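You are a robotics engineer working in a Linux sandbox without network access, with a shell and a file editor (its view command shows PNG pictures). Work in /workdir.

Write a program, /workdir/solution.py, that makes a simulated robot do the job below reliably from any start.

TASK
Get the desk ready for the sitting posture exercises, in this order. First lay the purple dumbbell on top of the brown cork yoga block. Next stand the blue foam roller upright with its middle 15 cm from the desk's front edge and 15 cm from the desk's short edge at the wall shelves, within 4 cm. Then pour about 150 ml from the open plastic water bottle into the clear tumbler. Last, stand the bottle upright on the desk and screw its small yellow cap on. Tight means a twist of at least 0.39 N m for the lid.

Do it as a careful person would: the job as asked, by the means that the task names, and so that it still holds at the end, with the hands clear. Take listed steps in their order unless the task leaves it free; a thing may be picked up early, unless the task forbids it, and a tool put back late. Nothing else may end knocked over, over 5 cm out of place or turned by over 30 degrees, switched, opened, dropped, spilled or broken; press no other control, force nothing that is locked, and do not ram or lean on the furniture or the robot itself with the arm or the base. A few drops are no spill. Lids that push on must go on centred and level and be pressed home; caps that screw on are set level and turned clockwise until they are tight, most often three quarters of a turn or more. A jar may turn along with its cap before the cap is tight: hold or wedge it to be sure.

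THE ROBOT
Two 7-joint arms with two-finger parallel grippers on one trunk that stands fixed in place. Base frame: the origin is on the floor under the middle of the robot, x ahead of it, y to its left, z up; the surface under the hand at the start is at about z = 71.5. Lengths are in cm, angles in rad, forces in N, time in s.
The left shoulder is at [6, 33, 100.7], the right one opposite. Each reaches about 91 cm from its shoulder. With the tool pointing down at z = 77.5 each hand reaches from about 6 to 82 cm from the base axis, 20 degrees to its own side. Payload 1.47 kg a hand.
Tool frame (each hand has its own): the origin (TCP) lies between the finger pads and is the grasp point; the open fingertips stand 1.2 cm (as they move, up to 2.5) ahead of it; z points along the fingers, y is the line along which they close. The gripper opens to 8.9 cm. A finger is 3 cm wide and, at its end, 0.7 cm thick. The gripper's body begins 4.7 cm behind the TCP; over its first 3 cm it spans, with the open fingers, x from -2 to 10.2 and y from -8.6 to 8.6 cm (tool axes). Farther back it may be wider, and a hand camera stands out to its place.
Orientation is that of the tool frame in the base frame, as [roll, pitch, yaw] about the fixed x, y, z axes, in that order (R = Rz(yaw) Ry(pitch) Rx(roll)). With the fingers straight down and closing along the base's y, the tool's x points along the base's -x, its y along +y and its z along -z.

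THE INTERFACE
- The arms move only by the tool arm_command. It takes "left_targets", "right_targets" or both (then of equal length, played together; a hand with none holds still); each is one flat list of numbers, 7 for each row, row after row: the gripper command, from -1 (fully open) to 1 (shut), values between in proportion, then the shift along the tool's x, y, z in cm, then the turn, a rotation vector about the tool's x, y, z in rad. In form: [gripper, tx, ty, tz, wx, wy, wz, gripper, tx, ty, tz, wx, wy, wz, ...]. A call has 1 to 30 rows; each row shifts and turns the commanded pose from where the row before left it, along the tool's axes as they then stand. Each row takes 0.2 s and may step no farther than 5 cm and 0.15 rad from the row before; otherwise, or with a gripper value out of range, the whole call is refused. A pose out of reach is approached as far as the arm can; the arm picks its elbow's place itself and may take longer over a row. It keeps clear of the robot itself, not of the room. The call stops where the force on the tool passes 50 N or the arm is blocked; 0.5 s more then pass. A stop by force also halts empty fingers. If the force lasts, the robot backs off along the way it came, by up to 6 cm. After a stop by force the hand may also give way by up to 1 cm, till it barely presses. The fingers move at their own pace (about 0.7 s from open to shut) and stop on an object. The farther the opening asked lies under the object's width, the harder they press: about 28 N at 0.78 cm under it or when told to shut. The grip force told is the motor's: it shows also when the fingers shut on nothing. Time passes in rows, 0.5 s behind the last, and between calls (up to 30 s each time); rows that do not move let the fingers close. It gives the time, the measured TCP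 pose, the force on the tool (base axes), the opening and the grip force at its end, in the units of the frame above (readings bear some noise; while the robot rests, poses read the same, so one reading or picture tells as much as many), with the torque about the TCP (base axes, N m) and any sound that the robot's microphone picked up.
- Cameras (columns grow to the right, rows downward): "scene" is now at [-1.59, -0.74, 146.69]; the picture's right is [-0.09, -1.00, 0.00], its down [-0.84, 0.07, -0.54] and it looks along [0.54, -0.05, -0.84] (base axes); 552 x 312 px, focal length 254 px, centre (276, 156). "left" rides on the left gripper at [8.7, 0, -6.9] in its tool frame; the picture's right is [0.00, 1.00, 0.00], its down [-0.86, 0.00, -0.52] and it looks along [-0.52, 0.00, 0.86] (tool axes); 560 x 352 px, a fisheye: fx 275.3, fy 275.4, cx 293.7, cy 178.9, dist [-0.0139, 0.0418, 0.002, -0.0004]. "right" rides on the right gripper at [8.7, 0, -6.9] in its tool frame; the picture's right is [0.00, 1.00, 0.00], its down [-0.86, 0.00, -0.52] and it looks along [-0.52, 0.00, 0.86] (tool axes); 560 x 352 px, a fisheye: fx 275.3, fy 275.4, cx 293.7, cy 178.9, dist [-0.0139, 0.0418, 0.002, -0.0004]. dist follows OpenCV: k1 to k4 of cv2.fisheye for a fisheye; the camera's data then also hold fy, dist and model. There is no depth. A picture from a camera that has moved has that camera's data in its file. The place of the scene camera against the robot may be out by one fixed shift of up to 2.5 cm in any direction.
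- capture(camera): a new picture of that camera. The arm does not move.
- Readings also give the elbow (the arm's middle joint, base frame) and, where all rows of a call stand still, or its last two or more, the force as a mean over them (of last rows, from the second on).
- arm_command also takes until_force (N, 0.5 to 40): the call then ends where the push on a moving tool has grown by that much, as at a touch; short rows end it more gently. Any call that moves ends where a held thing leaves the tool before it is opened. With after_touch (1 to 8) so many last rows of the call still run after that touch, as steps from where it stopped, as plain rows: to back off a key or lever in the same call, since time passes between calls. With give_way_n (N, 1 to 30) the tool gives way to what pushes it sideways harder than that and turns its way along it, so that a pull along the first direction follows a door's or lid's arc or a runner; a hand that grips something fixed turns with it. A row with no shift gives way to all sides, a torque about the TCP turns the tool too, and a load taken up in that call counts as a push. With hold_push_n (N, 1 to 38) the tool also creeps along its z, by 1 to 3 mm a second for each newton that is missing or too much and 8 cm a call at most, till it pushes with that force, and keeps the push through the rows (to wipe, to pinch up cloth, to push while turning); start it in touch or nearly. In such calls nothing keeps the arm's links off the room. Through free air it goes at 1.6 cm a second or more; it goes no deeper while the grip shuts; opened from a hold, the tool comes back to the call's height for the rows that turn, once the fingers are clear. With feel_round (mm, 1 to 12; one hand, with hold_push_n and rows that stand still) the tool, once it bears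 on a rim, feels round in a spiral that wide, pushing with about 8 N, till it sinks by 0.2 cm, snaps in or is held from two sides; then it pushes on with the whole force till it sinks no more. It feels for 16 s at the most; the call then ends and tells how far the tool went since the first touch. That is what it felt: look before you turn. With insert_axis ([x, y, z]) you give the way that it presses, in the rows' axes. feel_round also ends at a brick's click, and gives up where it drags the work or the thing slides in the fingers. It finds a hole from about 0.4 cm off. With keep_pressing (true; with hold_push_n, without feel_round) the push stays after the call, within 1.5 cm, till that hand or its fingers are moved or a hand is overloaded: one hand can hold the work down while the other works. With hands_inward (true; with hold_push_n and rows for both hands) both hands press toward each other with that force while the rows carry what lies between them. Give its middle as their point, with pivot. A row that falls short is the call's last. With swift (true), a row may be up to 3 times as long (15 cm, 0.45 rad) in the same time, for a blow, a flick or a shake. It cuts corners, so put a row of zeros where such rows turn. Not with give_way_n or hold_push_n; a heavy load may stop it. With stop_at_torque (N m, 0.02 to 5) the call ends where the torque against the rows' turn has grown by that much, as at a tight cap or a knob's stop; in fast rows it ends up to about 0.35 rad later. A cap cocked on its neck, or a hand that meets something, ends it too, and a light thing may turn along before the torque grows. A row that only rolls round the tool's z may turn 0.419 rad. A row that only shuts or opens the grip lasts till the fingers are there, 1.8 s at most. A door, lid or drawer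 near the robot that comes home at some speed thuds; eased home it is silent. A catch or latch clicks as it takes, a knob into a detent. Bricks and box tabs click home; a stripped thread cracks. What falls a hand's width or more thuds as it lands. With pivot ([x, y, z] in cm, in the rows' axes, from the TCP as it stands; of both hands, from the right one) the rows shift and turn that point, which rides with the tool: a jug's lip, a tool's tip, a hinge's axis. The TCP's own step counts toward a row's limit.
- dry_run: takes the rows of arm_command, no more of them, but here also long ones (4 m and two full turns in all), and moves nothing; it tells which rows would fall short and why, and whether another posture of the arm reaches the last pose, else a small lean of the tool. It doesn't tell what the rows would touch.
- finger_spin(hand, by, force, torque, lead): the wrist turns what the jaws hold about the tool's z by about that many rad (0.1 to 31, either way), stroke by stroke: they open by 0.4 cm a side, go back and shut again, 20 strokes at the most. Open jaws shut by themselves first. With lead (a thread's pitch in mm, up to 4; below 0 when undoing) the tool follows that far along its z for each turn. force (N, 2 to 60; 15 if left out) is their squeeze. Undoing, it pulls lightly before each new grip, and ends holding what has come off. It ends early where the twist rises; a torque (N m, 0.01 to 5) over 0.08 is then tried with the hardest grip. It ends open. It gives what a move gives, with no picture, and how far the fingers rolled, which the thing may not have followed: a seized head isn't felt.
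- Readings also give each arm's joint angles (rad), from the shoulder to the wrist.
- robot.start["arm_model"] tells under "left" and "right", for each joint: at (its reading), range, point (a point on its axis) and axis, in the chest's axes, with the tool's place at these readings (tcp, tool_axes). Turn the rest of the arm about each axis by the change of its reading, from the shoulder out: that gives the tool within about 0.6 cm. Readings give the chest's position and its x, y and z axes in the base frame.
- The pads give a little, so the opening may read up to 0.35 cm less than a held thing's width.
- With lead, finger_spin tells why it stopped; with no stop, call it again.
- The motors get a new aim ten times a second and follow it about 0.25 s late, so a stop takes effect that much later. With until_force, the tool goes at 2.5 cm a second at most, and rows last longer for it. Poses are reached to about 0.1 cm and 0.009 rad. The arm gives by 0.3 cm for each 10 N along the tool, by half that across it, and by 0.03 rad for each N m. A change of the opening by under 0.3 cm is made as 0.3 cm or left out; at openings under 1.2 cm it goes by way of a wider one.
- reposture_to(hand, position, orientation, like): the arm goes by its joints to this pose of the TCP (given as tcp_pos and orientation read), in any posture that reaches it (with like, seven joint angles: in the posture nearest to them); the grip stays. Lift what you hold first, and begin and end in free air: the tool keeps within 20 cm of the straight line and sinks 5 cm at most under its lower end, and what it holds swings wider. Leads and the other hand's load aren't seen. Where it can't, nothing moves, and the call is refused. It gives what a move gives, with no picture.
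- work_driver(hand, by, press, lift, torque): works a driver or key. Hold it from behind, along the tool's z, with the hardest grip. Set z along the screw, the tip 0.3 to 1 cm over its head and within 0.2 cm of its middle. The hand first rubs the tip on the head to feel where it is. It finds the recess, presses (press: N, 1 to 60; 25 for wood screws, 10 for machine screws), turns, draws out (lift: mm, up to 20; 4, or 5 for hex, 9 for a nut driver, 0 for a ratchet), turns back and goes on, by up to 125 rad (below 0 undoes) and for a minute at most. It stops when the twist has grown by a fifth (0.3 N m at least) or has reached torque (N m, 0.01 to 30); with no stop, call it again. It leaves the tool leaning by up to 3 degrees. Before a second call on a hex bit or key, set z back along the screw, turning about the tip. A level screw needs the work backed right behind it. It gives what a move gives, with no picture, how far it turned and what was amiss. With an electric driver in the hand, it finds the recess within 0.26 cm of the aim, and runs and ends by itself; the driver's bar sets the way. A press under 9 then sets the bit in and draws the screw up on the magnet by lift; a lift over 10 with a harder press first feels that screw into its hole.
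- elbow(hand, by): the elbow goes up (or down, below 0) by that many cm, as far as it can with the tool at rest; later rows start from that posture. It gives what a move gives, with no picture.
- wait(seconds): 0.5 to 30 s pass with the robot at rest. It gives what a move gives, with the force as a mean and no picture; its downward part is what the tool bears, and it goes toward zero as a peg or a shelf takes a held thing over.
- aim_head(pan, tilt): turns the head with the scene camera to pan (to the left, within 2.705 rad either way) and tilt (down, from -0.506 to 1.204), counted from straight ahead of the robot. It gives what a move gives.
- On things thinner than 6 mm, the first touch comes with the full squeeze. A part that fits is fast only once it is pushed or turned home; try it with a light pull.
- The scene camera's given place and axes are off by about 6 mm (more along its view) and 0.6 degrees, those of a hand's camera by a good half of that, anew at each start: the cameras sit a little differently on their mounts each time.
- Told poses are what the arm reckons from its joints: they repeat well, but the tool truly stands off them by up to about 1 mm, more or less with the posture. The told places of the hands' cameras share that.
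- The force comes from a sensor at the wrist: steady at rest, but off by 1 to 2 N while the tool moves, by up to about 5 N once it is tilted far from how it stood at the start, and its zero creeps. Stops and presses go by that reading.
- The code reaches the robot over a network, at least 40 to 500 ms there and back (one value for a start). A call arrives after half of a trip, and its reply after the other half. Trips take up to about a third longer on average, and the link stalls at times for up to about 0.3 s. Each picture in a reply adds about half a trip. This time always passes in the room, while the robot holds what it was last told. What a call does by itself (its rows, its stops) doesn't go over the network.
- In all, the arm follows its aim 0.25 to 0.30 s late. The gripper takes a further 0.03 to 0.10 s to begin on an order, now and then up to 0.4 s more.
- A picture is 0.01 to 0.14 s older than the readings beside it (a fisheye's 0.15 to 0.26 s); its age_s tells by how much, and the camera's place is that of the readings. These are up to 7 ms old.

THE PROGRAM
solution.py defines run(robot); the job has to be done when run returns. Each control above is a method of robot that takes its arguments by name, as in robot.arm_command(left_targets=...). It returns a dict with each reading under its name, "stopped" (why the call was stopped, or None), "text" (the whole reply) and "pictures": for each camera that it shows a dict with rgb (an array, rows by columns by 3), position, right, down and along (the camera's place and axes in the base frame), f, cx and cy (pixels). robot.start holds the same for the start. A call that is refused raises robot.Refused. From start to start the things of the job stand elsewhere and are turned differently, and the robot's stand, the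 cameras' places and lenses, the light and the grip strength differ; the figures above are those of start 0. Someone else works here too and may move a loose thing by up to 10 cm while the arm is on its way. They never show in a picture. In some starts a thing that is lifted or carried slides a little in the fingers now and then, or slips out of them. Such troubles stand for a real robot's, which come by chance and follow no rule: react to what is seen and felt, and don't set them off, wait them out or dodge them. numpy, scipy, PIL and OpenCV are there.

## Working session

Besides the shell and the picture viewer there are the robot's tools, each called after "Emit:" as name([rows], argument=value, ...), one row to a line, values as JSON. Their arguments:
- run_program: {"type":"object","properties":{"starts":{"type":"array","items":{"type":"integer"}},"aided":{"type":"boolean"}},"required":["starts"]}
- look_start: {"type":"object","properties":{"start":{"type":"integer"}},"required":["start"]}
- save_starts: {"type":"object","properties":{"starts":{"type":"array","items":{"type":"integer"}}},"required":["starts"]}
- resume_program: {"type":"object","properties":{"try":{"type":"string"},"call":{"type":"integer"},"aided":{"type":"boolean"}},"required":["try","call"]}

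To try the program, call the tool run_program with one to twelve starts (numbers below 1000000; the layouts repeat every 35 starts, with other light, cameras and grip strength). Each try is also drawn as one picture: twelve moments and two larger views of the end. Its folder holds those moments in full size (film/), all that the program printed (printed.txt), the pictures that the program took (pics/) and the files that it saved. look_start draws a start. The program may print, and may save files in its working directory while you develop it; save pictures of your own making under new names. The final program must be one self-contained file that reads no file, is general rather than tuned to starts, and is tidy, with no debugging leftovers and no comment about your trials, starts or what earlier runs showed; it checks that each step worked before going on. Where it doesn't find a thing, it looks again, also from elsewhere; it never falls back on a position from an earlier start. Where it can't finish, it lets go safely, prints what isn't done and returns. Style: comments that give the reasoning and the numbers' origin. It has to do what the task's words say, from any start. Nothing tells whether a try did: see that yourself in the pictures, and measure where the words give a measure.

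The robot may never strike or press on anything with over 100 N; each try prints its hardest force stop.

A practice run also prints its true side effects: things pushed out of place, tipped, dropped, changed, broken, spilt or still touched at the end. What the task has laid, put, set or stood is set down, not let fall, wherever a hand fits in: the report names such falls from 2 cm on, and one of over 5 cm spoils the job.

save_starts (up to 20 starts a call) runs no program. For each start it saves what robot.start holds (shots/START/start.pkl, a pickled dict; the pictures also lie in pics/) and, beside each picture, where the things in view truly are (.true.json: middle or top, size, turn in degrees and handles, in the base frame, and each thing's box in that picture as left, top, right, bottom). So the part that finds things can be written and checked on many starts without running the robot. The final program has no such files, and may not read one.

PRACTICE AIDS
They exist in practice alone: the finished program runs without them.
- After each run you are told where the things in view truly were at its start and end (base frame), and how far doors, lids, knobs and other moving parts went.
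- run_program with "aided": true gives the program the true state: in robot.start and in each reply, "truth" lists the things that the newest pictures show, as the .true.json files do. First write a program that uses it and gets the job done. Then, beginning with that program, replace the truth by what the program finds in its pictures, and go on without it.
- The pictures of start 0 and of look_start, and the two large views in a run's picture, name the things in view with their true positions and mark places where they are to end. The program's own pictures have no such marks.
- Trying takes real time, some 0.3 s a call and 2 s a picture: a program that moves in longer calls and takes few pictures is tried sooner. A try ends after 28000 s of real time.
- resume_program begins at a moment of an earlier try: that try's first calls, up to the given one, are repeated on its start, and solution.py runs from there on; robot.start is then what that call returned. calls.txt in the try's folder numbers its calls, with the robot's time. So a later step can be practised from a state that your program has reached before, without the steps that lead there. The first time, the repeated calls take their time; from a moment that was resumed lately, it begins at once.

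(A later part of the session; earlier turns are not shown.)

```bash
cd /workdir; cat src/65_motions.py
```

```text
# ----------------------------------------------------------------------------
# The motions of the job.
# ----------------------------------------------------------------------------

LOW = ("desk", "timer", "low row", "cap")      # what fingers come close to down at the desk


def in_tool(balls, place, frame):
    """Balls given in the base frame (m by 4), as seen from each of the tool poses."""
    centres = (balls[:, :3] - place[..., None, :]) @ frame
    return np.concatenate([centres, np.broadcast_to(balls[:, 3:], centres.shape[:-1] + (1,))], -1)


def upright_balls(at, shape):
    return np.array([(at[0], at[1], DESK_Z + z, radius) for z, radius in shape])


def level(x, y):
    return point(np.stack([x, y], -1), 0.0)


def camera_pose(eye, target, top):
    """Tool pose that puts the hand camera at eye, looking at target, with top up in the picture."""
    frame = tool_frame(target - eye, top) @ turn((0, CAMERA_LEAN, 0))
    return eye - apply(frame, CAMERA_IN_TOOL), frame


class Watch(Motion):
    """Stand where the hand's camera sees the points past the other arm and the roller."""

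    samples = 2500
    least_gap = 1.5

    def __init__(self, arm, room, points, other_arm, slope=(0.45, 1.2), distance=(28, 65), unlike=(),
                 bearing=(-np.pi, np.pi)):
        self.spans = {"bearing": bearing, "slope": slope, "distance": distance, "roll": (-np.pi, np.pi)}
        super().__init__(arm, room)
        self.points, self.other_arm, self.unlike = points, other_arm, unlike

    def draw(self, n, rng):
        return rng.uniform(self.low, self.high, (n, len(self.low)))

    def eye(self, c):
        outward = heading(c["bearing"]) * np.cos(c["slope"])[:, None] + UP * np.sin(c["slope"])[:, None]
        return self.points.mean(0) + outward * c["distance"][:, None]

    def steps(self, c):
        eye, target = self.eye(c), self.points.mean(0)
        top = apply(turn_about(unit(target - eye), c["roll"]), UP)
        return {"watch": Step(*camera_pose(eye, target, top), FULL_OPENING)}

    def dislike(self, c):
        eye = self.eye(c)
        shares = np.linspace(0.06, 0.85, 12)[:, None, None, None]
        sight = self.points + shares * (eye[:, None] - self.points)
        hidden = np.zeros(sight.shape[1:3], bool)
        for blocker in [self.other_arm] + [self.room.solid(name) for name in self.room.at if name == "roller"]:
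            hidden |= (blocker.distance(sight) < 0).any(0)
        same = sum(np.maximum(25 - norm(eye - other), 0) for other in self.unlike)
        crowded = np.maximum(15 - self.other_arm.distance(eye), 0)
        return 40 * hidden.mean(1) + 0.12 * c["distance"] + 0.5 * same + 0.3 * crowded


class WatchTumbler(Watch):
    """Glass and water show best against the bare front part of the desk."""

    def dislike(self, c):
        sight = self.points - self.eye(c)[:, None]
        behind = self.points + sight * ((DESK_Z - self.points[:, 2]) / sight[..., 2])[..., None]
        depth = behind[..., 0] - self.room.corner[0]
        return super().dislike(c) + 12 * ((depth < 0.5) | (depth > 27)).mean(1)


class Survey(Motion):
    """Two pictures from 54 cm over the desk, where the hand clears the roller
    by 14 cm. Leaning 25 degrees, they reach from before the desk's front edge
    to its back, and the fingers hide only the back."""

    spans = {"yaw": (-0.4, 0.4), "aside": (-3, 3)}
    samples, least_gap = 500, 1.0

    def steps(self, c):
        steps, ahead = {}, heading(c["yaw"])
        for name, y in zip(("first", "second"), (6, 32) if self.hand == "left" else (-14, -42)):
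            eye = np.array([24.0, y, DESK_Z + 54]) + level(0 * c["aside"], c["aside"])
            steps[name] = Step(*camera_pose(eye, eye + np.tan(0.44) * ahead - UP, -ahead), FULL_OPENING)
        return steps

    def dislike(self, c):
        return 10 * np.abs(c["yaw"]) + 0.2 * np.abs(c["aside"])


class BackOff(Motion):
    """Draw the open fingers straight back from a thing, then rise to free air."""

    spans = {"back": (4, 8), "rise": (0, 18), "ahead": (-12, 12), "aside": (-12, 12)}
    least_gap = -1.4

    def __init__(self, arm, room, pose, opening, thing):
        super().__init__(arm, room)
        self.start, self.opening, self.thing = pose, opening, thing

    def steps(self, c):
        place, frame = self.start
        back = place + c["back"][:, None] * (0.2 * UP - frame[:, 2])
        away = back + level(c["ahead"], c["aside"]) + UP * c["rise"][:, None]
        return {"back": Step(back, frame, self.opening, None, LOW + ("block", "other arm"), (self.thing,)),
                "away": Step(away, frame, self.opening)}

    def dislike(self, c):
        return 8 - c["back"] + 0.6 * (18 - c["rise"]) + 0.1 * np.hypot(c["ahead"], c["aside"])


class LayDumbbell(Motion):
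    """Take the handle across its middle and lay it along the block's middle."""

    spans = {"flip": (-1, 1), "roll": (-0.5, 0.5), "pitch": (-0.55, 0.55), "turn": (-np.pi, np.pi),
             "skew": (-0.3, 0.3), "ahead": (-8, 25), "aside": (-20, 12), "higher": (0, 28)}
    in_hand = ("flip", "roll", "pitch")
    samples = 4000
    opening, snug = 5.0, 3.6     # 1 cm to spare on each side of the handle; once it is centred, a third of that
    faces = 0            # by how many faces of its heads it is rolled on the way

    def goal(self, c):
        """Where its middle is to lie, how far it turns on the way, and at what height it travels."""
        at, block = self.room.at["dumbbell"], self.room.at["block"]
        swing = c["turn"] + wrap(block[2] - at[2] - c["turn"], np.pi) + c["skew"]
        laid = point(block, DESK_Z + BLOCK_SIZE[2] + BELL_FLATS / 2)
        return laid, swing, laid[2] + 3.0        # also clears the desk's low row

    def setback(self, frame, opening):
        """From the TCP to the handle's axis: leaning fingers go as deep as
        they can, open or shut, with their lowest corner 0.2 cm over the floor."""
        sink = np.abs(frame[:, 2, :])
        lowest = np.maximum(*(sink @ (1.5, gap / 2 + 0.7, tip_reach(gap)) for gap in (opening, BELL_HANDLE)))
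        return ((lowest + 0.2 - BELL_FLATS / 2) / sink[:, 2])[:, None]

    def steps(self, c):
        at = self.room.at["dumbbell"]
        middle, along = point(at, self.room.bell_floor + BELL_FLATS / 2), heading(at[2])
        frame = (turn_about(along, c["roll"]) @ turn_about(np.cross(UP, along), c["pitch"])
                 @ fingers_down(at[2] + np.pi * (c["flip"] > 0)))
        goal, swing, height = self.goal(c)
        via_frame, laid_frame = (turn_about(UP, share * swing) @ turn_about(along, share * self.faces * np.pi / 3) @ frame
                                 for share in (0.5, 1.0))
        back = np.maximum(self.setback(frame, self.snug), self.setback(laid_frame, self.snug))
        place, laid = middle - back * frame[..., 2], goal - back * laid_frame[..., 2]
        away = UP - frame[..., 2] * (1, 1, 0)
        near, up = place - 6.5 * frame[..., 2], place + (height - middle[2]) * away
        over = laid + (height - goal[..., 2:]) * UP
        via = (up + over) / 2 + level(c["ahead"], c["aside"]) + UP * c["higher"][:, None]
        load = in_tool(np.array([(*(middle + s * along), r) for s, r in
                                 ((-6.4, 3.0), (-2, 1.6), (2, 1.6), (6.4, 3.0))]), place, frame)
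        held, low = ("dumbbell",), LOW + ("block",)
        return {"hover": Step(near + 12 * away, frame, self.opening),
                "near": Step(near, frame, self.opening, None, low + held),
                "grasp": Step(middle - self.setback(frame, self.opening) * frame[..., 2], frame, self.opening, None, low + held),
                "deep": Step(place, frame, self.snug, None, low + held),
                "up": Step(up, frame, BELL_HANDLE, load, low, held),
                "via": Step(via, via_frame, BELL_HANDLE, load, ("desk",), held),
                "over": Step(over, laid_frame, BELL_HANDLE, load, ("desk",), held),
                "down": Step(laid, laid_frame, self.snug, load, low, held),
                "off": Step(laid - 8 * laid_frame[..., 2], laid_frame, self.snug, None, low, held)}

    def dislike(self, c):
        # Upright fingers reach farthest past the handle and hold it best.
        return (12 * c["roll"] ** 2 + 8 * c["pitch"] ** 2 + 15 * c["skew"] ** 2 + 0.2 * c["higher"]
                + 0.02 * np.hypot(c["ahead"], c["aside"]))


class RollDumbbell(LayDumbbell):
    """Take it leaning one way and lay it on a free spot of the desk leaning
    the other way, on the next face of its heads. With no faces, just make room for that."""

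    least_gap = 0.3

    def __init__(self, arm, room, faces):
        self.faces = faces
        self.spans = {**self.spans, "roll": sorted((-0.42 * faces, -0.63 * faces)) if faces else self.spans["roll"],
                      "turn": (-1.6, 1.6), "ahead": (-8, 8), "aside": (-8, 8), "higher": (0, 8),
                      "behind front": (10, 22), "from left": (10, 80)}
        del self.spans["skew"]
        super().__init__(arm, room)

    def draw(self, n, rng):
        return rng.uniform(self.low, self.high, (n, len(self.low)))

    def spot(self, c):
        return self.room.corner + np.stack([c["behind front"], -c["from left"]], -1)

    def goal(self, c):
        return point(self.spot(c), DESK_Z + BELL_FLATS / 2), c["turn"], self.room.bell_floor + BELL_FLATS / 2 + 2.0

    def dislike(self, c):
        spot = self.spot(c)
        cost = 0.08 * norm(spot - self.room.at["dumbbell"][:2]) + 0.5 * np.abs(c["turn"]) + 0.5 * c["higher"]
        for name, wanted in (("cap", 13), ("bottle", 20), ("tumbler", 16), ("roller", 24), ("block", 21)):
            cost = cost + (0.2 if self.faces else 1.0) * np.maximum(wanted - norm(spot - self.room.at[name][:2]), 0)
        return cost + 8 * c["pitch"] ** 2 + 0.05 * np.hypot(c["ahead"], c["aside"])


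class StandRoller(Motion):
    """The roller is wider than the jaws but hollow: take it by its wall, from
    above, and carry it just clear of the desk."""

    spans = {"side": (-np.pi, np.pi), "flip": (-1, 1), "spin": (-0.4, 0.4), "ahead": (-14, 14),
             "aside": (-14, 14), "off_x": (-2, 2), "off_y": (-2, 2)}
    in_hand = ("side", "flip")
    opening = 5.0
    lift = 2.5
    depth = 1.5          # TCP under the rim: the pads hold 4 cm, the camera stays 3 cm clear

    def grasp(self, c, xy, spin):
        side = c["side"] + spin
        place = point(xy, DESK_Z + ROLLER_HEIGHT - self.depth) + heading(side) * (ROLLER_RADIUS + ROLLER_BORE) / 2
        return place, fingers_down(side + np.where(c["flip"] > 0, 1, -1) * np.pi / 2)

    def steps(self, c):
        at, lift = self.room.at["roller"], self.lift * UP
        goal = point(self.room.roller_goal(), 0.0) + level(c["off_x"], c["off_y"])
        place, frame = self.grasp(c, at, 0.0)
        via, via_frame = self.grasp(c, (goal + point(at, 0.0)) / 2 + level(c["ahead"], c["aside"]), c["spin"] / 2)
        stood, stood_frame = self.grasp(c, goal, c["spin"])
        load = in_tool(upright_balls(at, [(z, ROLLER_RADIUS) for z in (2, 7, 14, 21)]), place, frame)
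        held, wall = ("roller",), ROLLER_RADIUS - ROLLER_BORE
        return {"hover": Step(place + 15 * UP, frame, self.opening),
                "near": Step(place + 7 * UP, frame, self.opening),
                "grasp": Step(place, frame, self.opening, None, (), held),
                "up": Step(place + lift, frame, wall, load, LOW + ("block", "dumbbell"), held),
                "via": Step(via + lift, via_frame, wall, load, ("desk",), held),
                "over": Step(stood + lift, stood_frame, wall, load, ("desk",), held),
                "down": Step(stood, stood_frame, wall, load, ("desk",), held),
                "off": Step(stood + 9 * UP, stood_frame, self.opening, None, (), held)}

    def dislike(self, c):
        return 3 * np.hypot(c["off_x"], c["off_y"]) + 2 * c["spin"] ** 2 + 0.1 * np.hypot(c["ahead"], c["aside"])


class HoldBottle(Motion):
    """Take the bottle from the side, slanting down so that the forearm
    passes over the other things, with the camera underneath."""

    spans = {"approach": (-1.9, 1.9), "pitch": (0.3, 0.47)}      # any steeper, the palm would touch the bottle
    in_hand = ("approach", "pitch")
    closing_in = ("before", "grasp")
    opening = FULL_OPENING
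    height = 9.3         # pads inside the straight part (to 12.5), near the water's middle
    short = 0.9          # the TCP stays this far before the bottle's axis, for the palm's sake

    def __init__(self, arm, room):
        super().__init__(arm, room)
        self.outward = np.arctan2(*(room.at["bottle"][:2] - arm.shoulder[:2])[::-1])

    def slanted(self, c, pitch, back, height):
        ahead = heading(self.outward + c["approach"])
        return (point(self.room.at["bottle"], DESK_Z + height) - back * ahead,
                tool_frame(ahead - UP * np.tan(pitch)[..., None], -UP))

    def grasp(self, c):
        return self.slanted(c, c["pitch"], self.short, self.height)

    def steps(self, c):
        # Pitched by 1 rad the camera looks down onto the yellow collar at 26 degrees.
        return {"hover": Step(*self.slanted(c, 1.1, 8, 33), FULL_OPENING),
                "near": Step(*self.slanted(c, 1.0, 5, 27), FULL_OPENING),
                "before": Step(*self.slanted(c, c["pitch"], 3.5, 17), FULL_OPENING, None, ("bottle",)),
                "grasp": Step(*self.grasp(c), FULL_OPENING, None, (), ("bottle",))}


class LiftBottle(HoldBottle):
    lift = 3.0
    shape = ((2.6, 3.3), (6, 3.3), (9, 3.3), (12, 3.3), (15, 2.7), (17.5, 1.9), (20, 1.7))     # heights and radii

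    def steps(self, c):
        place, frame = self.grasp(c)
        load = in_tool(upright_balls(self.room.at["bottle"], self.shape), place, frame)
        return {**super().steps(c), "up": Step(place + self.lift * UP, frame, 2 * BOTTLE_RADIUS, load, LOW, ("bottle",))}


class Pour(LiftBottle):
    """Carry the bottle low to the tumbler and tilt it there."""

    spans = {**HoldBottle.spans, "spin": (-1.3, 1.3), "toward": (-2.0, 2.0), "ahead": (-12, 12), "aside": (-12, 12)}
    samples = 10000
    steepest = np.radians(99)        # leaves about 20 ml in the bottle

    def __init__(self, arm, room):
        super().__init__(arm, room)
        self.mouth = BOTTLE_HEIGHT - self.height     # from the pads to the lip, along the bottle

    def tilted(self, c, tilt):
        """Tool pose at that tilt. The lip is over the tumbler from 40 degrees
        on, before even a full bottle runs, and as low as the bottle's foot over
        the desk and its neck over the rim allow."""
        toward = heading(self.outward + c["approach"] + c["spin"] + c["toward"])
        lean = turn(np.cross(UP, toward) * tilt)
        height = max(BOTTLE_HEIGHT * np.cos(tilt) + 2.0 * np.sin(tilt) + np.interp(tilt, (0, 0.9), (self.lift, 1.8)),
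                     GLASS_HEIGHT + np.interp(tilt, (1.0, 1.5), (3.6, 2.2)))
        lip = point(self.room.at["tumbler"], DESK_Z + height) - toward * np.interp(tilt, (0, 0.7), (10.5, 1.1))
        grip = BOTTLE_LIP * toward + self.mouth * UP + self.short * heading(self.outward + c["approach"] + c["spin"])
        return (lip - apply(lean, grip),
                lean @ turn_about(UP, c["spin"]) @ self.grasp(c)[1])

    def at_tilt(self, tilt):
        place, frame = self.tilted(self.named(self.choice[None]), tilt)
        return place[0], frame[0]

    def steps(self, c):
        steps = super().steps(c)
        up, beside = steps["up"], self.tilted(c, 0.0)
        via = (up.place + beside[0]) / 2 + level(c["ahead"], c["aside"])
        held = up._replace(touch=("desk",))
        steps["via"] = held._replace(place=via, frame=turn_about(UP, c["spin"] / 2) @ up.frame)
        steps["beside"] = Step(*beside, *held[2:])
        # The neck has to come close to the rim, so only the body counts from here on.
        for tilt in np.linspace(0, self.steepest, 7)[1:]:
            steps[tilt] = Step(*self.tilted(c, tilt), *held._replace(load=up.load[:, :4])[2:])
        return steps

    def dislike(self, c):
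        # Tilting about the closing line would leave the weight to the pads' friction alone.
        cost = 3 * np.cos(c["toward"]) ** 2 + 0.05 * np.hypot(c["ahead"], c["aside"])
        # While it is upright the bottle stays over the desk, where it could be set down.
        beside = self.tilted(c, 0.0)[0][:, 0]
        via = (self.room.at["bottle"][0] + beside) / 2 + c["ahead"]
        return cost + 2 * np.maximum(self.room.corner[0] + 3.5 - np.minimum(beside, via), 0)


class StandBottle(Motion):
    """Set the held, upright bottle down on a free spot, with room round it
    for the hand that will hold it and the one that fetches the cap."""

    spans = {"to_x": (-30, 30), "to_y": (-30, 45), "spin": (-1.5, 1.5), "ahead": (-12, 12), "aside": (-10, 10)}
    tries = 2000

    def __init__(self, arm, room, pose):
        super().__init__(arm, room)
        self.start = pose
        self.ahead = unit(pose[1][:, 2] * (1, 1, 0))
        self.axis = pose[0] + Pour.short * self.ahead

    def spot(self, c):
        return point(self.axis, DESK_Z + Pour.height) + level(c["to_x"], c["to_y"])

    def steps(self, c):
        place, frame = self.start
        balls = upright_balls(self.axis, Pour.shape) + (0, 0, place[2] - Pour.height - DESK_Z, 0)
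        held = (2 * BOTTLE_RADIUS, in_tool(balls, place, frame), ("desk",), ("bottle",))
        spin = turn_about(UP, c["spin"])
        stood, stood_frame = self.spot(c) - Pour.short * apply(spin, self.ahead), spin @ frame
        over = stood + Pour.lift * UP
        via = (place + over) / 2 + level(c["ahead"], c["aside"])
        off = stood - 6 * stood_frame[..., 2] + 1.2 * UP
        return {"via": Step(via, turn_about(UP, c["spin"] / 2) @ frame, *held),
                "over": Step(over, stood_frame, *held),
                "down": Step(stood, stood_frame, FULL_OPENING, *held[1:]),
                "off": Step(off, stood_frame, FULL_OPENING, None, (), ("bottle",)),
                "away": Step(off + 10 * UP, stood_frame, FULL_OPENING, None, (), ("bottle",))}

    def dislike(self, c):
        spot, front = self.spot(c)[:, :2], self.room.corner[0]
        # Well out in front of the trunk both arms reach the bottle without crowding each other.
        cost = 0.25 * norm(spot - (front + 20, -12)) + 0.05 * np.hypot(c["ahead"], c["aside"])
        for name, wanted in (("cap", 18), ("tumbler", 14), ("roller", 26)):
            cost = cost + np.maximum(wanted - norm(spot - self.room.at[name][:2]), 0)
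        via = (self.start[0][0] + spot[:, 0]) / 2 + c["ahead"]
        return cost + 10 * np.maximum(front + 7 - spot[:, 0], 0) + 2 * np.maximum(front + 3.5 - via, 0)


class Aside:
    """Makes a motion that lifts a thing stand it a little farther from the dumbbell."""

    thing = None

    def __init__(self, arm, room):
        self.spans = {**self.spans, "way": (-1.3, 1.3), "far": (4, 10)}
        super().__init__(arm, room)

    def shift(self, c):
        away = np.arctan2(*(self.room.at[self.thing] - self.room.at["dumbbell"])[1::-1])
        return heading(away + c["way"]) * c["far"][:, None]

    def steps(self, c):
        steps = {name: step for name, step in super().steps(c).items() if name not in ("via", "over", "down", "off")}
        up = steps["up"] = steps["up"]._replace(touch=LOW + ("block", "dumbbell"))
        over = steps["over"] = up._replace(place=up.place + self.shift(c), touch=("desk", "dumbbell"))
        return {**steps, "down": over._replace(place=steps["grasp"].place + self.shift(c))}

    def dislike(self, c):
        room, radius = self.room, ROUND_THINGS[self.thing][0]
        spot = (room.at[self.thing] + self.shift(c))[:, :2]
        overhang = np.maximum(radius + 1 - (spot - room.corner) * (1, -1), 0).sum(1)
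        too_soon = np.maximum(ROLLER_TOLERANCE + 2 - norm(spot - room.roller_goal()), 0)     # its turn comes later
        return 3 * c["way"] ** 2 + 10 - c["far"] + 20 * (overhang + too_soon)


class BottleAside(Aside, LiftBottle):
    thing = "bottle"


class RollerAside(Aside, StandRoller):
    thing = "roller"


class PutCapOn(Motion):
    """Take the cap from above and bring it onto the neck, with room to twist.
    The camera sees the collar from "over" just as it saw the cap from "near",
    so its own errors are the same in both and cancel."""

    spans = {"yaw": (-np.pi, np.pi), "spin": (-1.6, 1.6)}
    in_hand = ("yaw",)
    samples = 1500
    opening = 5.2
    height = 0.2 + tip_reach(2 * CAP_RADIUS)     # TCP over the cap's lower edge
    stroke = 1.4         # what finger_spin turns the hand by, with a margin
    viewing = 9.5        # TCP over what the camera measures

    def steps(self, c):
        place, frame = point(self.room.at["cap"], DESK_Z + self.height), fingers_down(c["yaw"])
        seat, yaw = point(self.room.at["bottle"], DESK_Z + BOTTLE_HEIGHT - CAP_SINK + self.height), c["yaw"] + c["spin"]
        over = point(seat, DESK_Z + COLLAR_HEIGHT + self.viewing)
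        on = (self.opening, None, ("bottle", "other arm"))
        return {"hover": Step(place + 19 * UP, frame, self.opening),
                "near": Step(point(place, DESK_Z + CAP_HEIGHT / 2 + self.viewing), frame, self.opening),
                "grasp": Step(place, frame, self.opening, None, LOW),
                "up": Step(point(place, over[2]), frame, 2 * CAP_RADIUS, None, LOW),
                "over": Step(over, fingers_down(yaw), self.opening),
                "down": Step(seat, fingers_down(yaw), *on),
                "one way": Step(seat, fingers_down(yaw - self.stroke), *on),
                "other way": Step(seat, fingers_down(yaw + self.stroke), *on)}

    def dislike(self, c):
        return 0.3 * np.abs(c["spin"])
```

```bash
cd /workdir; sed -n 1,330p src/70_job.py
```

```text
# ----------------------------------------------------------------------------
# Working with two hands: one does the work, the other lends its camera.
# ----------------------------------------------------------------------------

OTHER = {"left": "right", "right": "left"}
ATTEMPTS = 8         # at each step

# What the fingers' opening may read on each thing (cm); the roller's foam gives most.
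GRIP_WIDTHS = {"dumbbell": (2.3, 3.5), "roller": (0.8, 2.4), "bottle": (5.4, 6.8), "cap": (2.6, 3.5)}
LEAST_WEIGHT = {"dumbbell": 6.5, "roller": 4.2}      # two thirds of what they weigh, N
BELL_SET_DOWN = 12   # more than its weight, so that it is pressed level if it hangs askew, N

Grip = namedtuple("Grip", "name opening unloaded", defaults=(None,))     # unloaded: the force before the lift


class Hands:
    def __init__(self, robot):
        self.rig, self.room = Rig(robot), Room()
        self.arms = self.rig.arms
        self.rng = np.random.default_rng(0)
        self.stale = set()       # things that have to be looked for
        self.held = {}           # the Grip of each hand that has a thing between its fingers
        self.label = None        # on the bottle, while that is held
        self.slid = 0.0          # how far the bottle has slid down in the fingers

    # ---- Moving -------------------------------------------------------------

    def body(self, hand):
        return Balls.round(self.arms[hand], self.rig.joints(hand), self.rig.width(hand))

    def around(self, hand):
        return {**self.room.obstacles(), "other arm": self.body(OTHER[hand])}

    def around_parked(self, hand, *more):
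        """The obstacles if the other arm gets out of the way as far as it can."""
        shoulder = self.arms[OTHER[hand]].shoulder
        fixed = Balls(np.float32([shoulder + z * UP for z in (-15, 0, 8)]), np.float32([9, 15, 14]))
        return {**self.room.obstacles(), "other arm": Balls.joined([fixed, *more])}

    def plan(self, motion, keep_clear=()):
        obstacles = self.around_parked(motion.hand, *keep_clear)
        for _ in range(3):
            motion.plan(self.rig.joints(motion.hand), obstacles, self.rng)
            if motion.gap > motion.least_gap + 1.0:
                break
        if motion.gap < motion.least_gap:
            raise Again(f"no clear way for the {motion.hand} arm")
        return motion

    def adapt(self, motion, begin=None, keep=()):
        hand = motion.hand
        if not motion.adapt(self.rig.joints(hand), self.around(hand), self.rng, begin, keep):
            raise Again(f"no clear way on for the {hand} arm")

    def route(self, motion, other=None, direct=True):
        """To the motion's first posture; with other, once the other arm is at that one's."""
        hand, obstacles = motion.hand, self.around(motion.hand)
        if other:
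            obstacles["other arm"] = Balls.round(other.arm, other.posture, FULL_OPENING)
        return joint_route(motion.arm, self.rig.joints(hand), motion.posture, self.rig.width(hand),
                           obstacles, self.rng, direct)

    def reach(self, motion, route=None):
        """Joint move to the posture in which the motion begins. The controller may refuse a route; then try another."""
        for attempt in range(4):
            route = route if route and not attempt else self.route(motion, direct=not attempt)
            if route and self.rig.swing(motion.hand, route):
                return
        raise Again(f"no route for the {motion.hand} arm")

    def prepare(self, motions, points, during, post=Watch, **how):
        """Picks one of the motions together with a post for the other hand, from
        where that sees the points from that step on, and takes both arms there."""
        pairs = []
        for motion in motions:
            try:
                if motion.posture is None:
                    self.plan(motion)
                watch = post(self.arms[OTHER[motion.hand]], self.room, points, motion.swept(during), **how)
                pairs.append((motion, self.plan(watch, [motion.swept()])))
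            except Again:
                continue
        for pair in sorted(pairs, key=lambda pair: pair[0].cost + 0.6 * pair[1].cost):
            for first, second in (pair, pair[::-1]):
                route = self.route(first)
                next_route = route and self.route(second, first)
                if next_route:
                    self.reach(first, route)
                    self.reach(second, next_route)
                    return pair[0]
        raise Again("no way for the arms past each other")

    def go(self, motion, *names, **how):
        stopped = self.rig.glide(motion.hand, [motion.pose(name) for name in names], **how)
        if stopped:
            raise Again(stopped)

    # ---- Taking and leaving -------------------------------------------------

    def take(self, motion, name):
        """Closes in on a thing and grips it. Someone may move it at any time, so each stage ends with a look."""
        hand = motion.hand
        self.rig.grip(hand, motion.opening)
        self.spot(name, self.look(hand))
        for _ in range(3):
            self.adapt(motion)
            self.go(motion, "hover", "near")
            if self.spot(name, self.look(hand)) < 1.2:
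                break
            self.rig.shift(hand, 8 * UP)
        else:
            raise Again(f"the {name} does not stay where it is seen")
        self.adapt(motion, "near", motion.in_hand)
        self.go(motion, "near")
        self.held[hand] = Grip(name, motion.opening)
        for stage in motion.closing_in:
            # 5 N is well over the 1 to 2 N that the sensor is off while moving.
            self.go(motion, stage, step=1.0, until_force=5)
            if (name, stage) == ("bottle", "grasp"):     # the collar is out of sight here
                Label(self.look(hand), self.room.at[name])
            elif not self.still_there(name, self.look(hand)):
                raise Again(f"the {name} is no longer where it was")
        self.held[hand] = Grip(name, motion.snug or motion.opening, self.rig.weigh(hand))
        if motion.snug:
            self.rig.grip(hand, 0.0)
            self.rig.grip(hand, motion.snug)
            self.rig.move(hand, motion.pose("deep")[0], step=0.25, ease=False, until_force=4)
        self.rig.grip(hand, 0.0)
        self.check_width(hand)
        if name == "bottle":
            self.label = Label(self.look(hand), self.room.at[name])

    def carry(self, motion, *names, step=2.5, stride=99.0, meanwhile=None):
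        """A thing that slides down to the desk still fills the fingers, and
        would be dragged over: so the hand stops every stride cm to make sure."""
        hand = motion.hand
        for name in names:
            (place, frame), (goal, goal_frame) = self.rig.pose(hand), motion.pose(name)
            count = int(norm(goal - place) / stride) + 1
            for share in np.arange(1, count + 1) / count:
                stopped = self.rig.move(hand, place + share * (goal - place),
                                        turn(share * turn_between(frame, goal_frame)) @ frame, step=step, spin=0.1)
                if stopped:
                    raise Again(stopped)
                self.check_grip(hand)
                if meanwhile:
                    meanwhile()

    def check_width(self, hand):
        name = self.held[hand].name
        if not GRIP_WIDTHS[name][0] < self.rig.width(hand) < GRIP_WIDTHS[name][1]:
            raise Again(f"the fingers are not on the {name}")

    def weight(self, hand):
        return self.held[hand].unloaded - self.rig.weigh(hand)

    def check_grip(self, hand):
        name = self.held[hand].name
        self.check_width(hand)
        if name in LEAST_WEIGHT and self.weight(hand) < LEAST_WEIGHT[name]:
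            raise Again(f"the hand does not bear the {name}")
        if name == "bottle":     # too light for the wrist's sensor, which is off by 0.4 N after each move
            self.slid = self.label.slide(self.look(hand))
            if self.slid > LiftBottle.lift - 1:
                raise Again("the bottle has slid down in the fingers")

    def lower(self, hand, z, force):
        """Down until the held thing touches, which is expected at TCP height z."""
        place = self.rig.pose(hand)[0]
        return self.rig.move(hand, point(place, z - 0.9), step=0.25, ease=False, until_force=force)

    def let_go(self, hand):
        """Opens the fingers and takes the hand up to free air. Gives a look from on the way."""
        name, opening, _ = self.held.pop(hand)
        self.rig.grip(hand, opening)
        place, frame = self.rig.pose(hand)
        motion = BackOff(self.arms[hand], self.room, (place, frame), opening, name)
        planned = motion.adapt(self.rig.joints(hand), self.around(hand), self.rng)
        self.rig.move(hand, motion.pose("back")[0] if planned else place - 6 * frame[:, 2], step=1.5)
        view = self.look(hand)
        if planned:
            self.rig.move(hand, motion.pose("away")[0])
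        return view

    def free_hands(self):
        """After a failed attempt: whatever is still held is set down, not dropped."""
        for hand in sorted(self.held, reverse=True):
            if self.rig.asked[hand] == 0 and self.rig.width(hand) > 0.5:
                self.rig.move(hand, point(self.rig.pose(hand)[0], DESK_Z + 2), step=0.5, ease=False, until_force=4)
            self.let_go(hand)

    # ---- Looking ------------------------------------------------------------

    def look(self, hand):
        return View(self.rig.picture(hand), [self.body(hand), self.body(OTHER[hand])])

    def sight(self, name, views, near=None):
        """Notes where the views show the thing. Tells whether they do."""
        at = FINDERS[name](views, self.room, near)
        if at is not None:
            # Both ends of the dumbbell and the block look alike: keep the turn continuous.
            old = self.room.at.get(name, at)[2]
            self.room.at[name] = np.array([at[0], at[1], old + wrap(at[2] - old, np.pi)])
        return at is not None

    def spot(self, name, *views):
        """Finds a thing again near where it was. Gives how far from there it is."""
        old = self.room.at[name]
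        if not self.sight(name, views, old):
            raise Again(f"the {name} is not in sight")
        change = self.room.at[name] - old
        return norm(change[:2]) + 5 * abs(change[2])

    def still_there(self, name, view):
        at = FINDERS[name]([view], self.room, self.room.at[name])
        return at is not None and norm(at[:2] - self.room.at[name][:2]) < 1.5

    def seek(self, name):
        """Looks for a thing from ever other places: first where it was, then all over the desk."""
        front, left = self.room.corner
        targets = [self.room.at[name][:2]] * 2 if name in self.room.at else []
        targets += [(front + behind, left - right) for behind, right in ((20, 55), (40, 15), (18, 85), (18, 25))] * 2
        views = []
        for target in targets:
            hand = "left" if target[1] > 0 else "right"
            watch = Watch(self.arms[hand], self.room, ring(point(target, DESK_Z + 5), 10, 6), self.body(OTHER[hand]),
                          (0.8, 1.4), (42, 60), [view.position for view in views])
            try:
                self.reach(self.plan(watch, [self.body(OTHER[hand])]))
            except Again:
                continue
            views.append(self.look(hand))
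            if self.sight(name, views[-3:]):
                self.stale.discard(name)
                return
        raise Trouble(f"the {name} is nowhere to be seen")

    def survey(self, names):
        """Both hands look the desk over for these things, and end well apart."""
        views, turns = [], ["right", "left"]
        for hand in turns:
            motion = Survey(self.arms[hand], self.room)
            try:
                if not motion.adapt(self.rig.joints(hand), self.around(hand), self.rng):
                    self.reach(self.plan(motion, [self.body(OTHER[hand])]))
                for name in ("first", "second"):
                    self.go(motion, name)
                    views.append(self.look(hand))
            except Again:
                if len(turns) < 4:       # the other arm may be in the way: that one first
                    turns.append(hand)
        if self.room.corner is None:
            self.room.corner = self.find_corner(views)
        self.stale = {name for name in names if not self.sight(name, views)}

    def find_corner(self, views):
        for shift in ((0, 0, 0), (-5, 8, 0), (8, 0, 4), (0, -12, -4)):
            if any(shift):
                self.rig.shift("left", np.array(shift))
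                views = views + [self.look("left")]
            corner = find_desk_corner(views)
            if corner is not None:
                return corner
        raise Trouble("the desk's corner is not to be seen")


# ----------------------------------------------------------------------------
# The job.
# ----------------------------------------------------------------------------


def retained_ml(tilt):
    """Water that the bottle keeps at a tilt: what lies under its lip's level."""
    z = np.arange(0.05, BOTTLE_HEIGHT, 0.1)
    radius = np.interp(z, (0, 1.5, 12.8, 16, 19, BOTTLE_HEIGHT), (2.6, 3.15, 3.15, 2.25, 1.25, 1.1))
    s = np.clip(((BOTTLE_HEIGHT - z) / np.tan(tilt) - 1.1) / radius, -1, 1)
    return 0.1 * np.sum(radius ** 2 * (np.pi / 2 + np.arcsin(s) + s * np.sqrt(1 - s * s)))


def tilt_for(ml):
    tilts = np.linspace(Pour.steepest, 0.8, 80)
    return float(np.interp(ml, [retained_ml(tilt) for tilt in tilts], tilts))


class Job(Hands):
    def __init__(self, robot):
        super().__init__(robot)
        self.first_print = None      # on the dumbbell's end, as it lay at first
        self.rim = None          # the tumbler's, as the watching hand sees it
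        self.tilt = 0.0          # of the bottle
        self.ml = 0.0            # in the tumbler

    def lay_dumbbell(self):
        room = self.room
        for _ in range(7):       # three faces at most, and each may need room to be made first
            faces = self.faces_rolled()
            if not faces or not self.roll_dumbbell(faces):
                break
        if self.dumbbell_is_on_block():
            return
        block = room.solid("block")
        top = block.centre + [(x, y, BLOCK_SIZE[2] / 2) for x in (-10, 0, 10) for y in (-5.5, 5.5)] @ block.frame.T
        try:
            motion = self.prepare([LayDumbbell(self.arms["left"], room)], top, "over", distance=(35, 70))
        except Again:
            self.roll_dumbbell(0)
            raise
        self.take(motion, "dumbbell")
        with self.following_dumbbell("left"):
            self.carry(motion, "up", "via", "over")
            try:
                for _ in range(3):
                    if not self.block_has_moved():
                        break
                    self.adapt(motion, "over", motion.in_hand)
                    self.carry(motion, "over")
            except Again:        # back to where it lay, which is known to be free
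                self.carry(motion, "via", "up")
                self.rig.move("left", motion.pose("deep")[0] + UP, step=1.0, until_force=6)
                raise
            if not self.lower("left", motion.pose("down")[0][2], BELL_SET_DOWN):
                raise Again("the dumbbell did not meet the block")
        room.bell_floor = DESK_Z + BLOCK_SIZE[2]
        view = self.let_go("left")
        self.spot("dumbbell", view)
        if not self.dumbbell_is_on_block():
            raise Again("the dumbbell does not lie well on the block")

    def block_has_moved(self):
        """The watching hand sees it best; the dumbbell hides most of it from the carrying one."""
```

```bash
cd /workdir; sed -n 330,640p src/70_job.py
```

```text
        """The watching hand sees it best; the dumbbell hides most of it from the carrying one."""
        surveyed = self.room.at["block"]
        if not any(self.sight("block", [self.look(hand)], surveyed) for hand in ("right", "left")):
            raise Again("the block is not in sight")
        change = self.room.at["block"] - surveyed
        if norm(change[:2]) + 5 * abs(change[2]) > 3.0:
            return True
        self.room.at["block"] = surveyed         # several views tell its place better than one
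        return False

    @contextmanager
    def following_dumbbell(self, hand):
        """Notes where the hand has taken it, and which end is which, also if it slips out."""
        sign = np.sign(self.rig.pose(hand)[1][:, 0] @ heading(self.room.at["dumbbell"][2]))
        try:
            yield
        finally:
            place, frame = self.rig.pose(hand)
            self.room.at["dumbbell"] = point(place, np.arctan2(sign * frame[1, 0], sign * frame[0, 0]))

    def faces_rolled(self):
        """By how many faces of its heads the dumbbell has rolled since it was
        first seen, as it does when it slips out of the fingers. The print on
        its ends tells; that on one end is upside down to that on the other."""
        room = self.room
        near_end = -1 if np.cos(room.at["dumbbell"][2]) > 0 else 1
        for end, hand in [(end, hand) for end in (near_end, near_end, -near_end) for hand in ("left", "right")]:
            def face():
                outward = end * heading(room.at["dumbbell"][2])
                return point(room.at["dumbbell"], room.bell_floor + BELL_FLATS / 2) + BELL_LENGTH / 2 * outward, outward

            facing, other = np.arctan2(*face()[1][1::-1]), self.body(OTHER[hand])
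            watch = Watch(self.arms[hand], room, face()[0][None], other, (0.55, 0.85), (17, 25),
                          bearing=(facing - 0.5, facing + 0.5))
            try:
                self.reach(self.plan(watch, [other]))
                view = self.look(hand)
                ink = print_on_dumbbell(view, *face()) if self.spot("dumbbell", view) < 3.0 else None
            except Again:
                continue
            if ink is not None:
                ink = ink[::end, ::end]
                self.first_print = ink if self.first_print is None else self.first_print
                return end * sixths_between(self.first_print, ink)
        return 0

    def roll_dumbbell(self, faces):
        """One face back toward the one it lay on; failing that, to a spot with
        more room; failing that, room is made. Tells whether anything could be done."""
        points = ring(point(self.room.at["dumbbell"], DESK_Z + 3), 6, 4)
        for ways in ([-np.sign(faces)] if abs(faces) < 3 else [1, -1], [0]):
            try:
                motion = self.prepare([RollDumbbell(arm, self.room, way) for arm in self.arms.values() for way in ways],
                                      points, "grasp", distance=(45, 80))
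                break
            except Again:
                continue
        else:
            return self.free_dumbbell(points)
        hand = motion.hand
        self.take(motion, "dumbbell")
        with self.following_dumbbell(hand):
            self.carry(motion, "up", "via", "over", step=1.5, stride=8.0)
            if not self.lower(hand, motion.pose("down")[0][2], BELL_SET_DOWN):
                raise Again("the dumbbell did not meet the desk")
        self.room.bell_floor = DESK_Z
        self.spot("dumbbell", self.let_go(hand))
        return True

    def free_dumbbell(self, points):
        """If it has rolled up against the bottle or the roller, no finger fits in: that thing is stood aside."""
        room, bell = self.room, self.room.solid("dumbbell")
        kinds = [kind for kind in (BottleAside, RollerAside) if room.solid(kind.thing).distance(bell.centre) < 8]
        if not kinds:
            return False
        motion = self.prepare([kind(arm, room) for kind in kinds for arm in self.arms.values()], points, "grasp",
                              distance=(45, 80))
        self.take(motion, motion.thing)
        self.carry(motion, "up", "over", step=1.0, stride=4.0)
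        if not self.lower(motion.hand, motion.pose("down")[0][2], 3.5):
            raise Again(f"the {motion.thing} did not meet the desk")
        room.at[motion.thing] = room.at[motion.thing] + motion.shift(motion.named(motion.choice[None]))[0]
        self.let_go(motion.hand)
        return True

    def dumbbell_is_on_block(self):
        """The middles of both heads lie at least 1.5 cm inside the block's top."""
        at, block = self.room.at["dumbbell"], self.room.solid("block")
        heads = point(at, 0.0) + np.outer((-1, 1), heading(at[2])) * (BELL_LENGTH - BELL_HEAD_LENGTH) / 2
        inside = block.half[:2] - np.abs((heads - block.centre) @ block.frame)[:, :2]
        return self.room.bell_floor > DESK_Z and inside.min() > 1.5

    def stand_roller(self):
        if self.roller_is_in_place():
            return
        room = self.room
        over_goal = ring(point(room.roller_goal(), DESK_Z + ROLLER_HEIGHT + 4), 9, 6)
        motion = self.prepare([StandRoller(self.arms["left"], room)], over_goal, "over", slope=(0.1, 1.0), distance=(45, 85))
        self.take(motion, "roller")
        self.carry(motion, "up", "via", "over", step=1.0, stride=4.0)
        if not self.lower("left", motion.pose("down")[0][2], 4):
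            raise Again("the roller did not meet the desk")
        room.at["roller"] = point(room.roller_goal(), 0.0)
        self.spot("roller", self.let_go("left"))
        if not self.roller_is_in_place():
            raise Again("the roller is off its place")

    def roller_is_in_place(self):
        """With 1 cm to spare for the cameras' error."""
        return norm(self.room.at["roller"][:2] - self.room.roller_goal()) < ROLLER_TOLERANCE - 1

    def pour(self):
        if self.ml > POUR_ML - 15:
            return
        room = self.room
        glass = np.vstack([ring(point(room.at["tumbler"], DESK_Z + z), 3.5, 6) for z in (4, GLASS_HEIGHT)])
        motion = self.prepare([Pour(arm, room) for arm in self.arms.values()], glass, "beside", WatchTumbler,
                              slope=(0.45, 0.8), distance=(28, 50))
        hand = motion.hand
        view = self.look(OTHER[hand])
        self.spot("tumbler", view)
        self.rim = Rim(view, room.at["tumbler"])
        self.take(motion, "bottle")
        self.carry(motion, "up", step=1.0)
        # The empty bottle weighs about 0.2 N, 100 ml of water 0.98 N.
        fill = (self.weight(hand) - 0.2) / 0.0098
        self.watch_tumbler(motion)
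        self.adapt(motion, "via", motion.in_hand)
        self.carry(motion, "via", "beside", step=2.0, stride=5.0, meanwhile=lambda: self.watch_tumbler(motion))
        try:
            for tilt in (0.0, 0.6, 1.0):     # the fullest bottle begins to run at 1.2 rad
                motion.mouth = BOTTLE_HEIGHT - motion.height - self.slid
                self.tilt_to(motion, tilt)
                self.check_grip(hand)
                self.watch_tumbler(motion)
            self.meter(motion, fill)
        finally:
            self.tilt_to(motion, 0.0)
        self.stand_bottle(hand)

    def tilt_to(self, motion, tilt):
        count = int(abs(tilt - self.tilt) / 0.12) + 1
        poses = [motion.at_tilt(t) for t in np.linspace(self.tilt, tilt, count + 1)[1:]]
        self.tilt = min(self.tilt, tilt)
        stopped = self.rig.glide(motion.hand, poses, step=2.0, spin=0.07, ease=False)
        if stopped:
            raise Again(stopped)
        self.tilt = tilt

    def watch_tumbler(self, motion):
        view = self.look(OTHER[motion.hand])
        if self.rim.remains(view) < 0.4:
            raise Again("the tumbler has been moved")
        return view

    def poured(self, motion):
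        self.ml = max(self.ml, water_in_tumbler(self.watch_tumbler(motion), self.room.at["tumbler"]))
        return self.ml

    def meter(self, motion, fill):
        """Tilts a little further whenever the water runs too slowly, and back
        once what has run and what is still to come make the amount."""
        # The weight tells the fill to 30 ml, so this tilt is short of the first drop.
        tilt, ml = tilt_for(fill + 45), self.ml
        for _ in range(4):
            for _ in range(45):
                clock = self.rig.now["clock"]
                self.tilt_to(motion, tilt)
                before, ml = ml, self.poured(motion)
                flow = (ml - before) / (self.rig.now["clock"] - clock)
                self.note(tilt, ml, flow)  # DEV
                # Water runs about 0.07 rad later than its level reaches the lip. Never pour blind.
                if not ml and tilt > tilt_for(fill - 100) + 0.1:
                    raise Trouble("no water shows in the tumbler")
                if ml + POUR_LAG * flow > POUR_ML - 3:
                    break
                if flow < np.interp(POUR_ML - ml, (10, 60), (4, 16)):
                    tilt = min(tilt + np.interp(POUR_ML - ml, (10, 60), (0.008, 0.02)), motion.steepest)
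            self.tilt_to(motion, tilt - 0.25)
            self.rig.weigh(motion.hand)
            ml = self.poured(motion)
            self.note(tilt, ml, None)  # DEV
            if ml > POUR_ML - 10:
                return
            tilt -= 0.02
        raise Trouble(f"only {ml:.0f} ml came out of the bottle")

    def stand_bottle(self, hand):
        motion = StandBottle(self.arms[hand], self.room, self.rig.pose(hand))
        self.adapt(motion)
        self.carry(motion, "via", "over", step=2.0, stride=6.0)
        if not self.lower(hand, motion.pose("down")[0][2], 3.5):
            raise Again("the bottle did not meet the desk")
        self.room.at["bottle"] = point(motion.spot(motion.named(motion.choice[None]))[0], 0.0)
        self.let_go(hand)

    def plan_hold_and_cap(self):
        """One hand keeps the bottle from turning, clear of the other one's way down to the cap."""
        column = Balls(np.float32([point(self.room.at["cap"], DESK_Z + z) for z in range(6, 40, 4)]), np.full(9, 7, np.float32))
        plans = []
        for hand in ("left", "right") * 3:
            hold, cap = HoldBottle(self.arms[hand], self.room), PutCapOn(self.arms[OTHER[hand]], self.room)
            hold.plan(self.rig.joints(hand), self.around_parked(hand, column), self.rng)
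            if hold.gap > hold.least_gap:
                holder = Balls.round(hold.arm, hold.last_posture(), 2 * BOTTLE_RADIUS)
                cap.plan(self.rig.joints(cap.hand), {**self.room.obstacles(), "other arm": holder}, self.rng)
                if min(hold.gap, cap.gap) > 0.6:
                    return hold, cap
                if cap.gap > cap.least_gap:
                    plans.append((hold, cap))
        return min(plans, key=lambda plan: plan[0].cost + plan[1].cost, default=(None, None))

    def screw_cap_on(self):
        room = self.room
        round_cap = ring(point(room.at["cap"], DESK_Z + 1), 3, 4)
        hold, motion = self.plan_hold_and_cap()
        if hold is None:
            lift = self.prepare([LiftBottle(arm, room) for arm in self.arms.values()], round_cap, "grasp")
            self.take(lift, "bottle")
            self.carry(lift, "up", step=1.0)
            self.stand_bottle(lift.hand)
            raise Again("the bottle had to be stood where both hands have room")
        self.prepare([hold], round_cap, "grasp")
        self.take(hold, "bottle")
        self.reach(motion)
        self.take(motion, "cap")
        self.carry(motion, "up")
        try:
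            if not any(self.seat_cap(motion) and self.tighten(motion.hand) for _ in range(4)):
                raise Again("the cap does not go onto the neck")
        except Again:
            self.carry(motion, "over", "up")
            raise
        room.at.pop("cap")
        views = [self.let_go(motion.hand), self.let_go(hold.hand), self.look(motion.hand)]
        if not any(cap_is_on(view, room.at["bottle"]) for view in views):
            raise Trouble("the cap does not show on the bottle")

    def seat_cap(self, motion):
        """Sets the held cap on the neck. Tells whether it went down over the lip."""
        rig, hand = self.rig, motion.hand
        for _ in range(3):
            self.carry(motion, "over")
            view = self.look(hand)
            if self.spot("bottle", view) < 0.6:
                break
        # The fingers centre the cap, so what shows of an offset along their line is the camera's error.
        seat, frame = motion.pose("down")
        seat = seat - find_held_cap(view, *rig.pose(hand)) * frame[:, 1]
        # The cap may have slid in the fingers: a first touch, 0.8 cm aside, finds the lip's height.
        rig.move(hand, seat + 0.8 * frame[:, 1] + (CAP_SINK + 1.2) * UP, frame, step=1.5)
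        if not self.lower(hand, seat[2] + CAP_SINK, 3):
            return False
        lip = rig.pose(hand)[0][2]
        self.note_seat(hand, "lip", seat)  # DEV
        rig.glide(hand, [(rig.pose(hand)[0] + 0.6 * UP, frame), (point(seat, lip + 0.6), frame)], step=0.5)
        self.note_seat(hand, "above", seat)  # DEV
        self.lower(hand, lip - CAP_SINK, 4)
        self.note_seat(hand, "lowered", seat)  # DEV
        if rig.pose(hand)[0][2] > lip - CAP_SINK + 0.1:
            rig.send(hand, [np.zeros(6)] * 3, hold_push_n=8, feel_round=6)
            self.note_seat(hand, "felt", seat)  # DEV
        return rig.pose(hand)[0][2] < lip - CAP_SINK / 2

    def tighten(self, hand):
        """A cap that is tight after less than half a turn is cocked: it is undone, to be set on anew."""
        turned = 0.0
        for _ in range(3):
            angle, tight = self.rig.screw(hand, 12.0, CAP_TORQUE)
            turned += angle
            print("screw", angle, tight, self.rig.now["stopped"])  # DEV
            if tight:
                break
        else:
            raise Trouble("the cap does not get tight")
        if turned < np.pi:
            self.rig.screw(hand, -turned - 1.0, 2 * CAP_TORQUE)
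            self.rig.grip(hand, 0.0)
        return turned >= np.pi

    def attempt(self, step, needs):
        """Does a step, afresh after each mishap."""
        for _ in range(ATTEMPTS):
            for name in self.stale.intersection(needs):
                self.seek(name)
            try:
                return step()
            except Again as mishap:
                print(f"{step.__name__}: {mishap}; trying again")
                self.free_hands()
                self.survey(needs)
        raise Trouble(f"{ATTEMPTS} attempts failed")


def run(robot, job=Job):
    job = job(robot)
    steps = [("the dumbbell is not on the block", job.lay_dumbbell, FINDERS),
             ("the roller is not in its place", job.stand_roller, ("roller", "bottle", "tumbler", "cap")),
             ("the water is not poured", job.pour, ("bottle", "tumbler", "cap")),
             ("the cap is not screwed on", job.screw_cap_on, ("bottle", "cap"))]
    try:
        job.survey(FINDERS)
        while steps:
            job.attempt(*steps[0][1:])
            steps.pop(0)
    except (Trouble, Again, robot.Refused) as trouble:
        job.free_hands()
        print(f"Stopped: {trouble}. Not done: " + "; ".join(step[0] for step in steps) + ".")
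    else:
        print("The job is done.")
```

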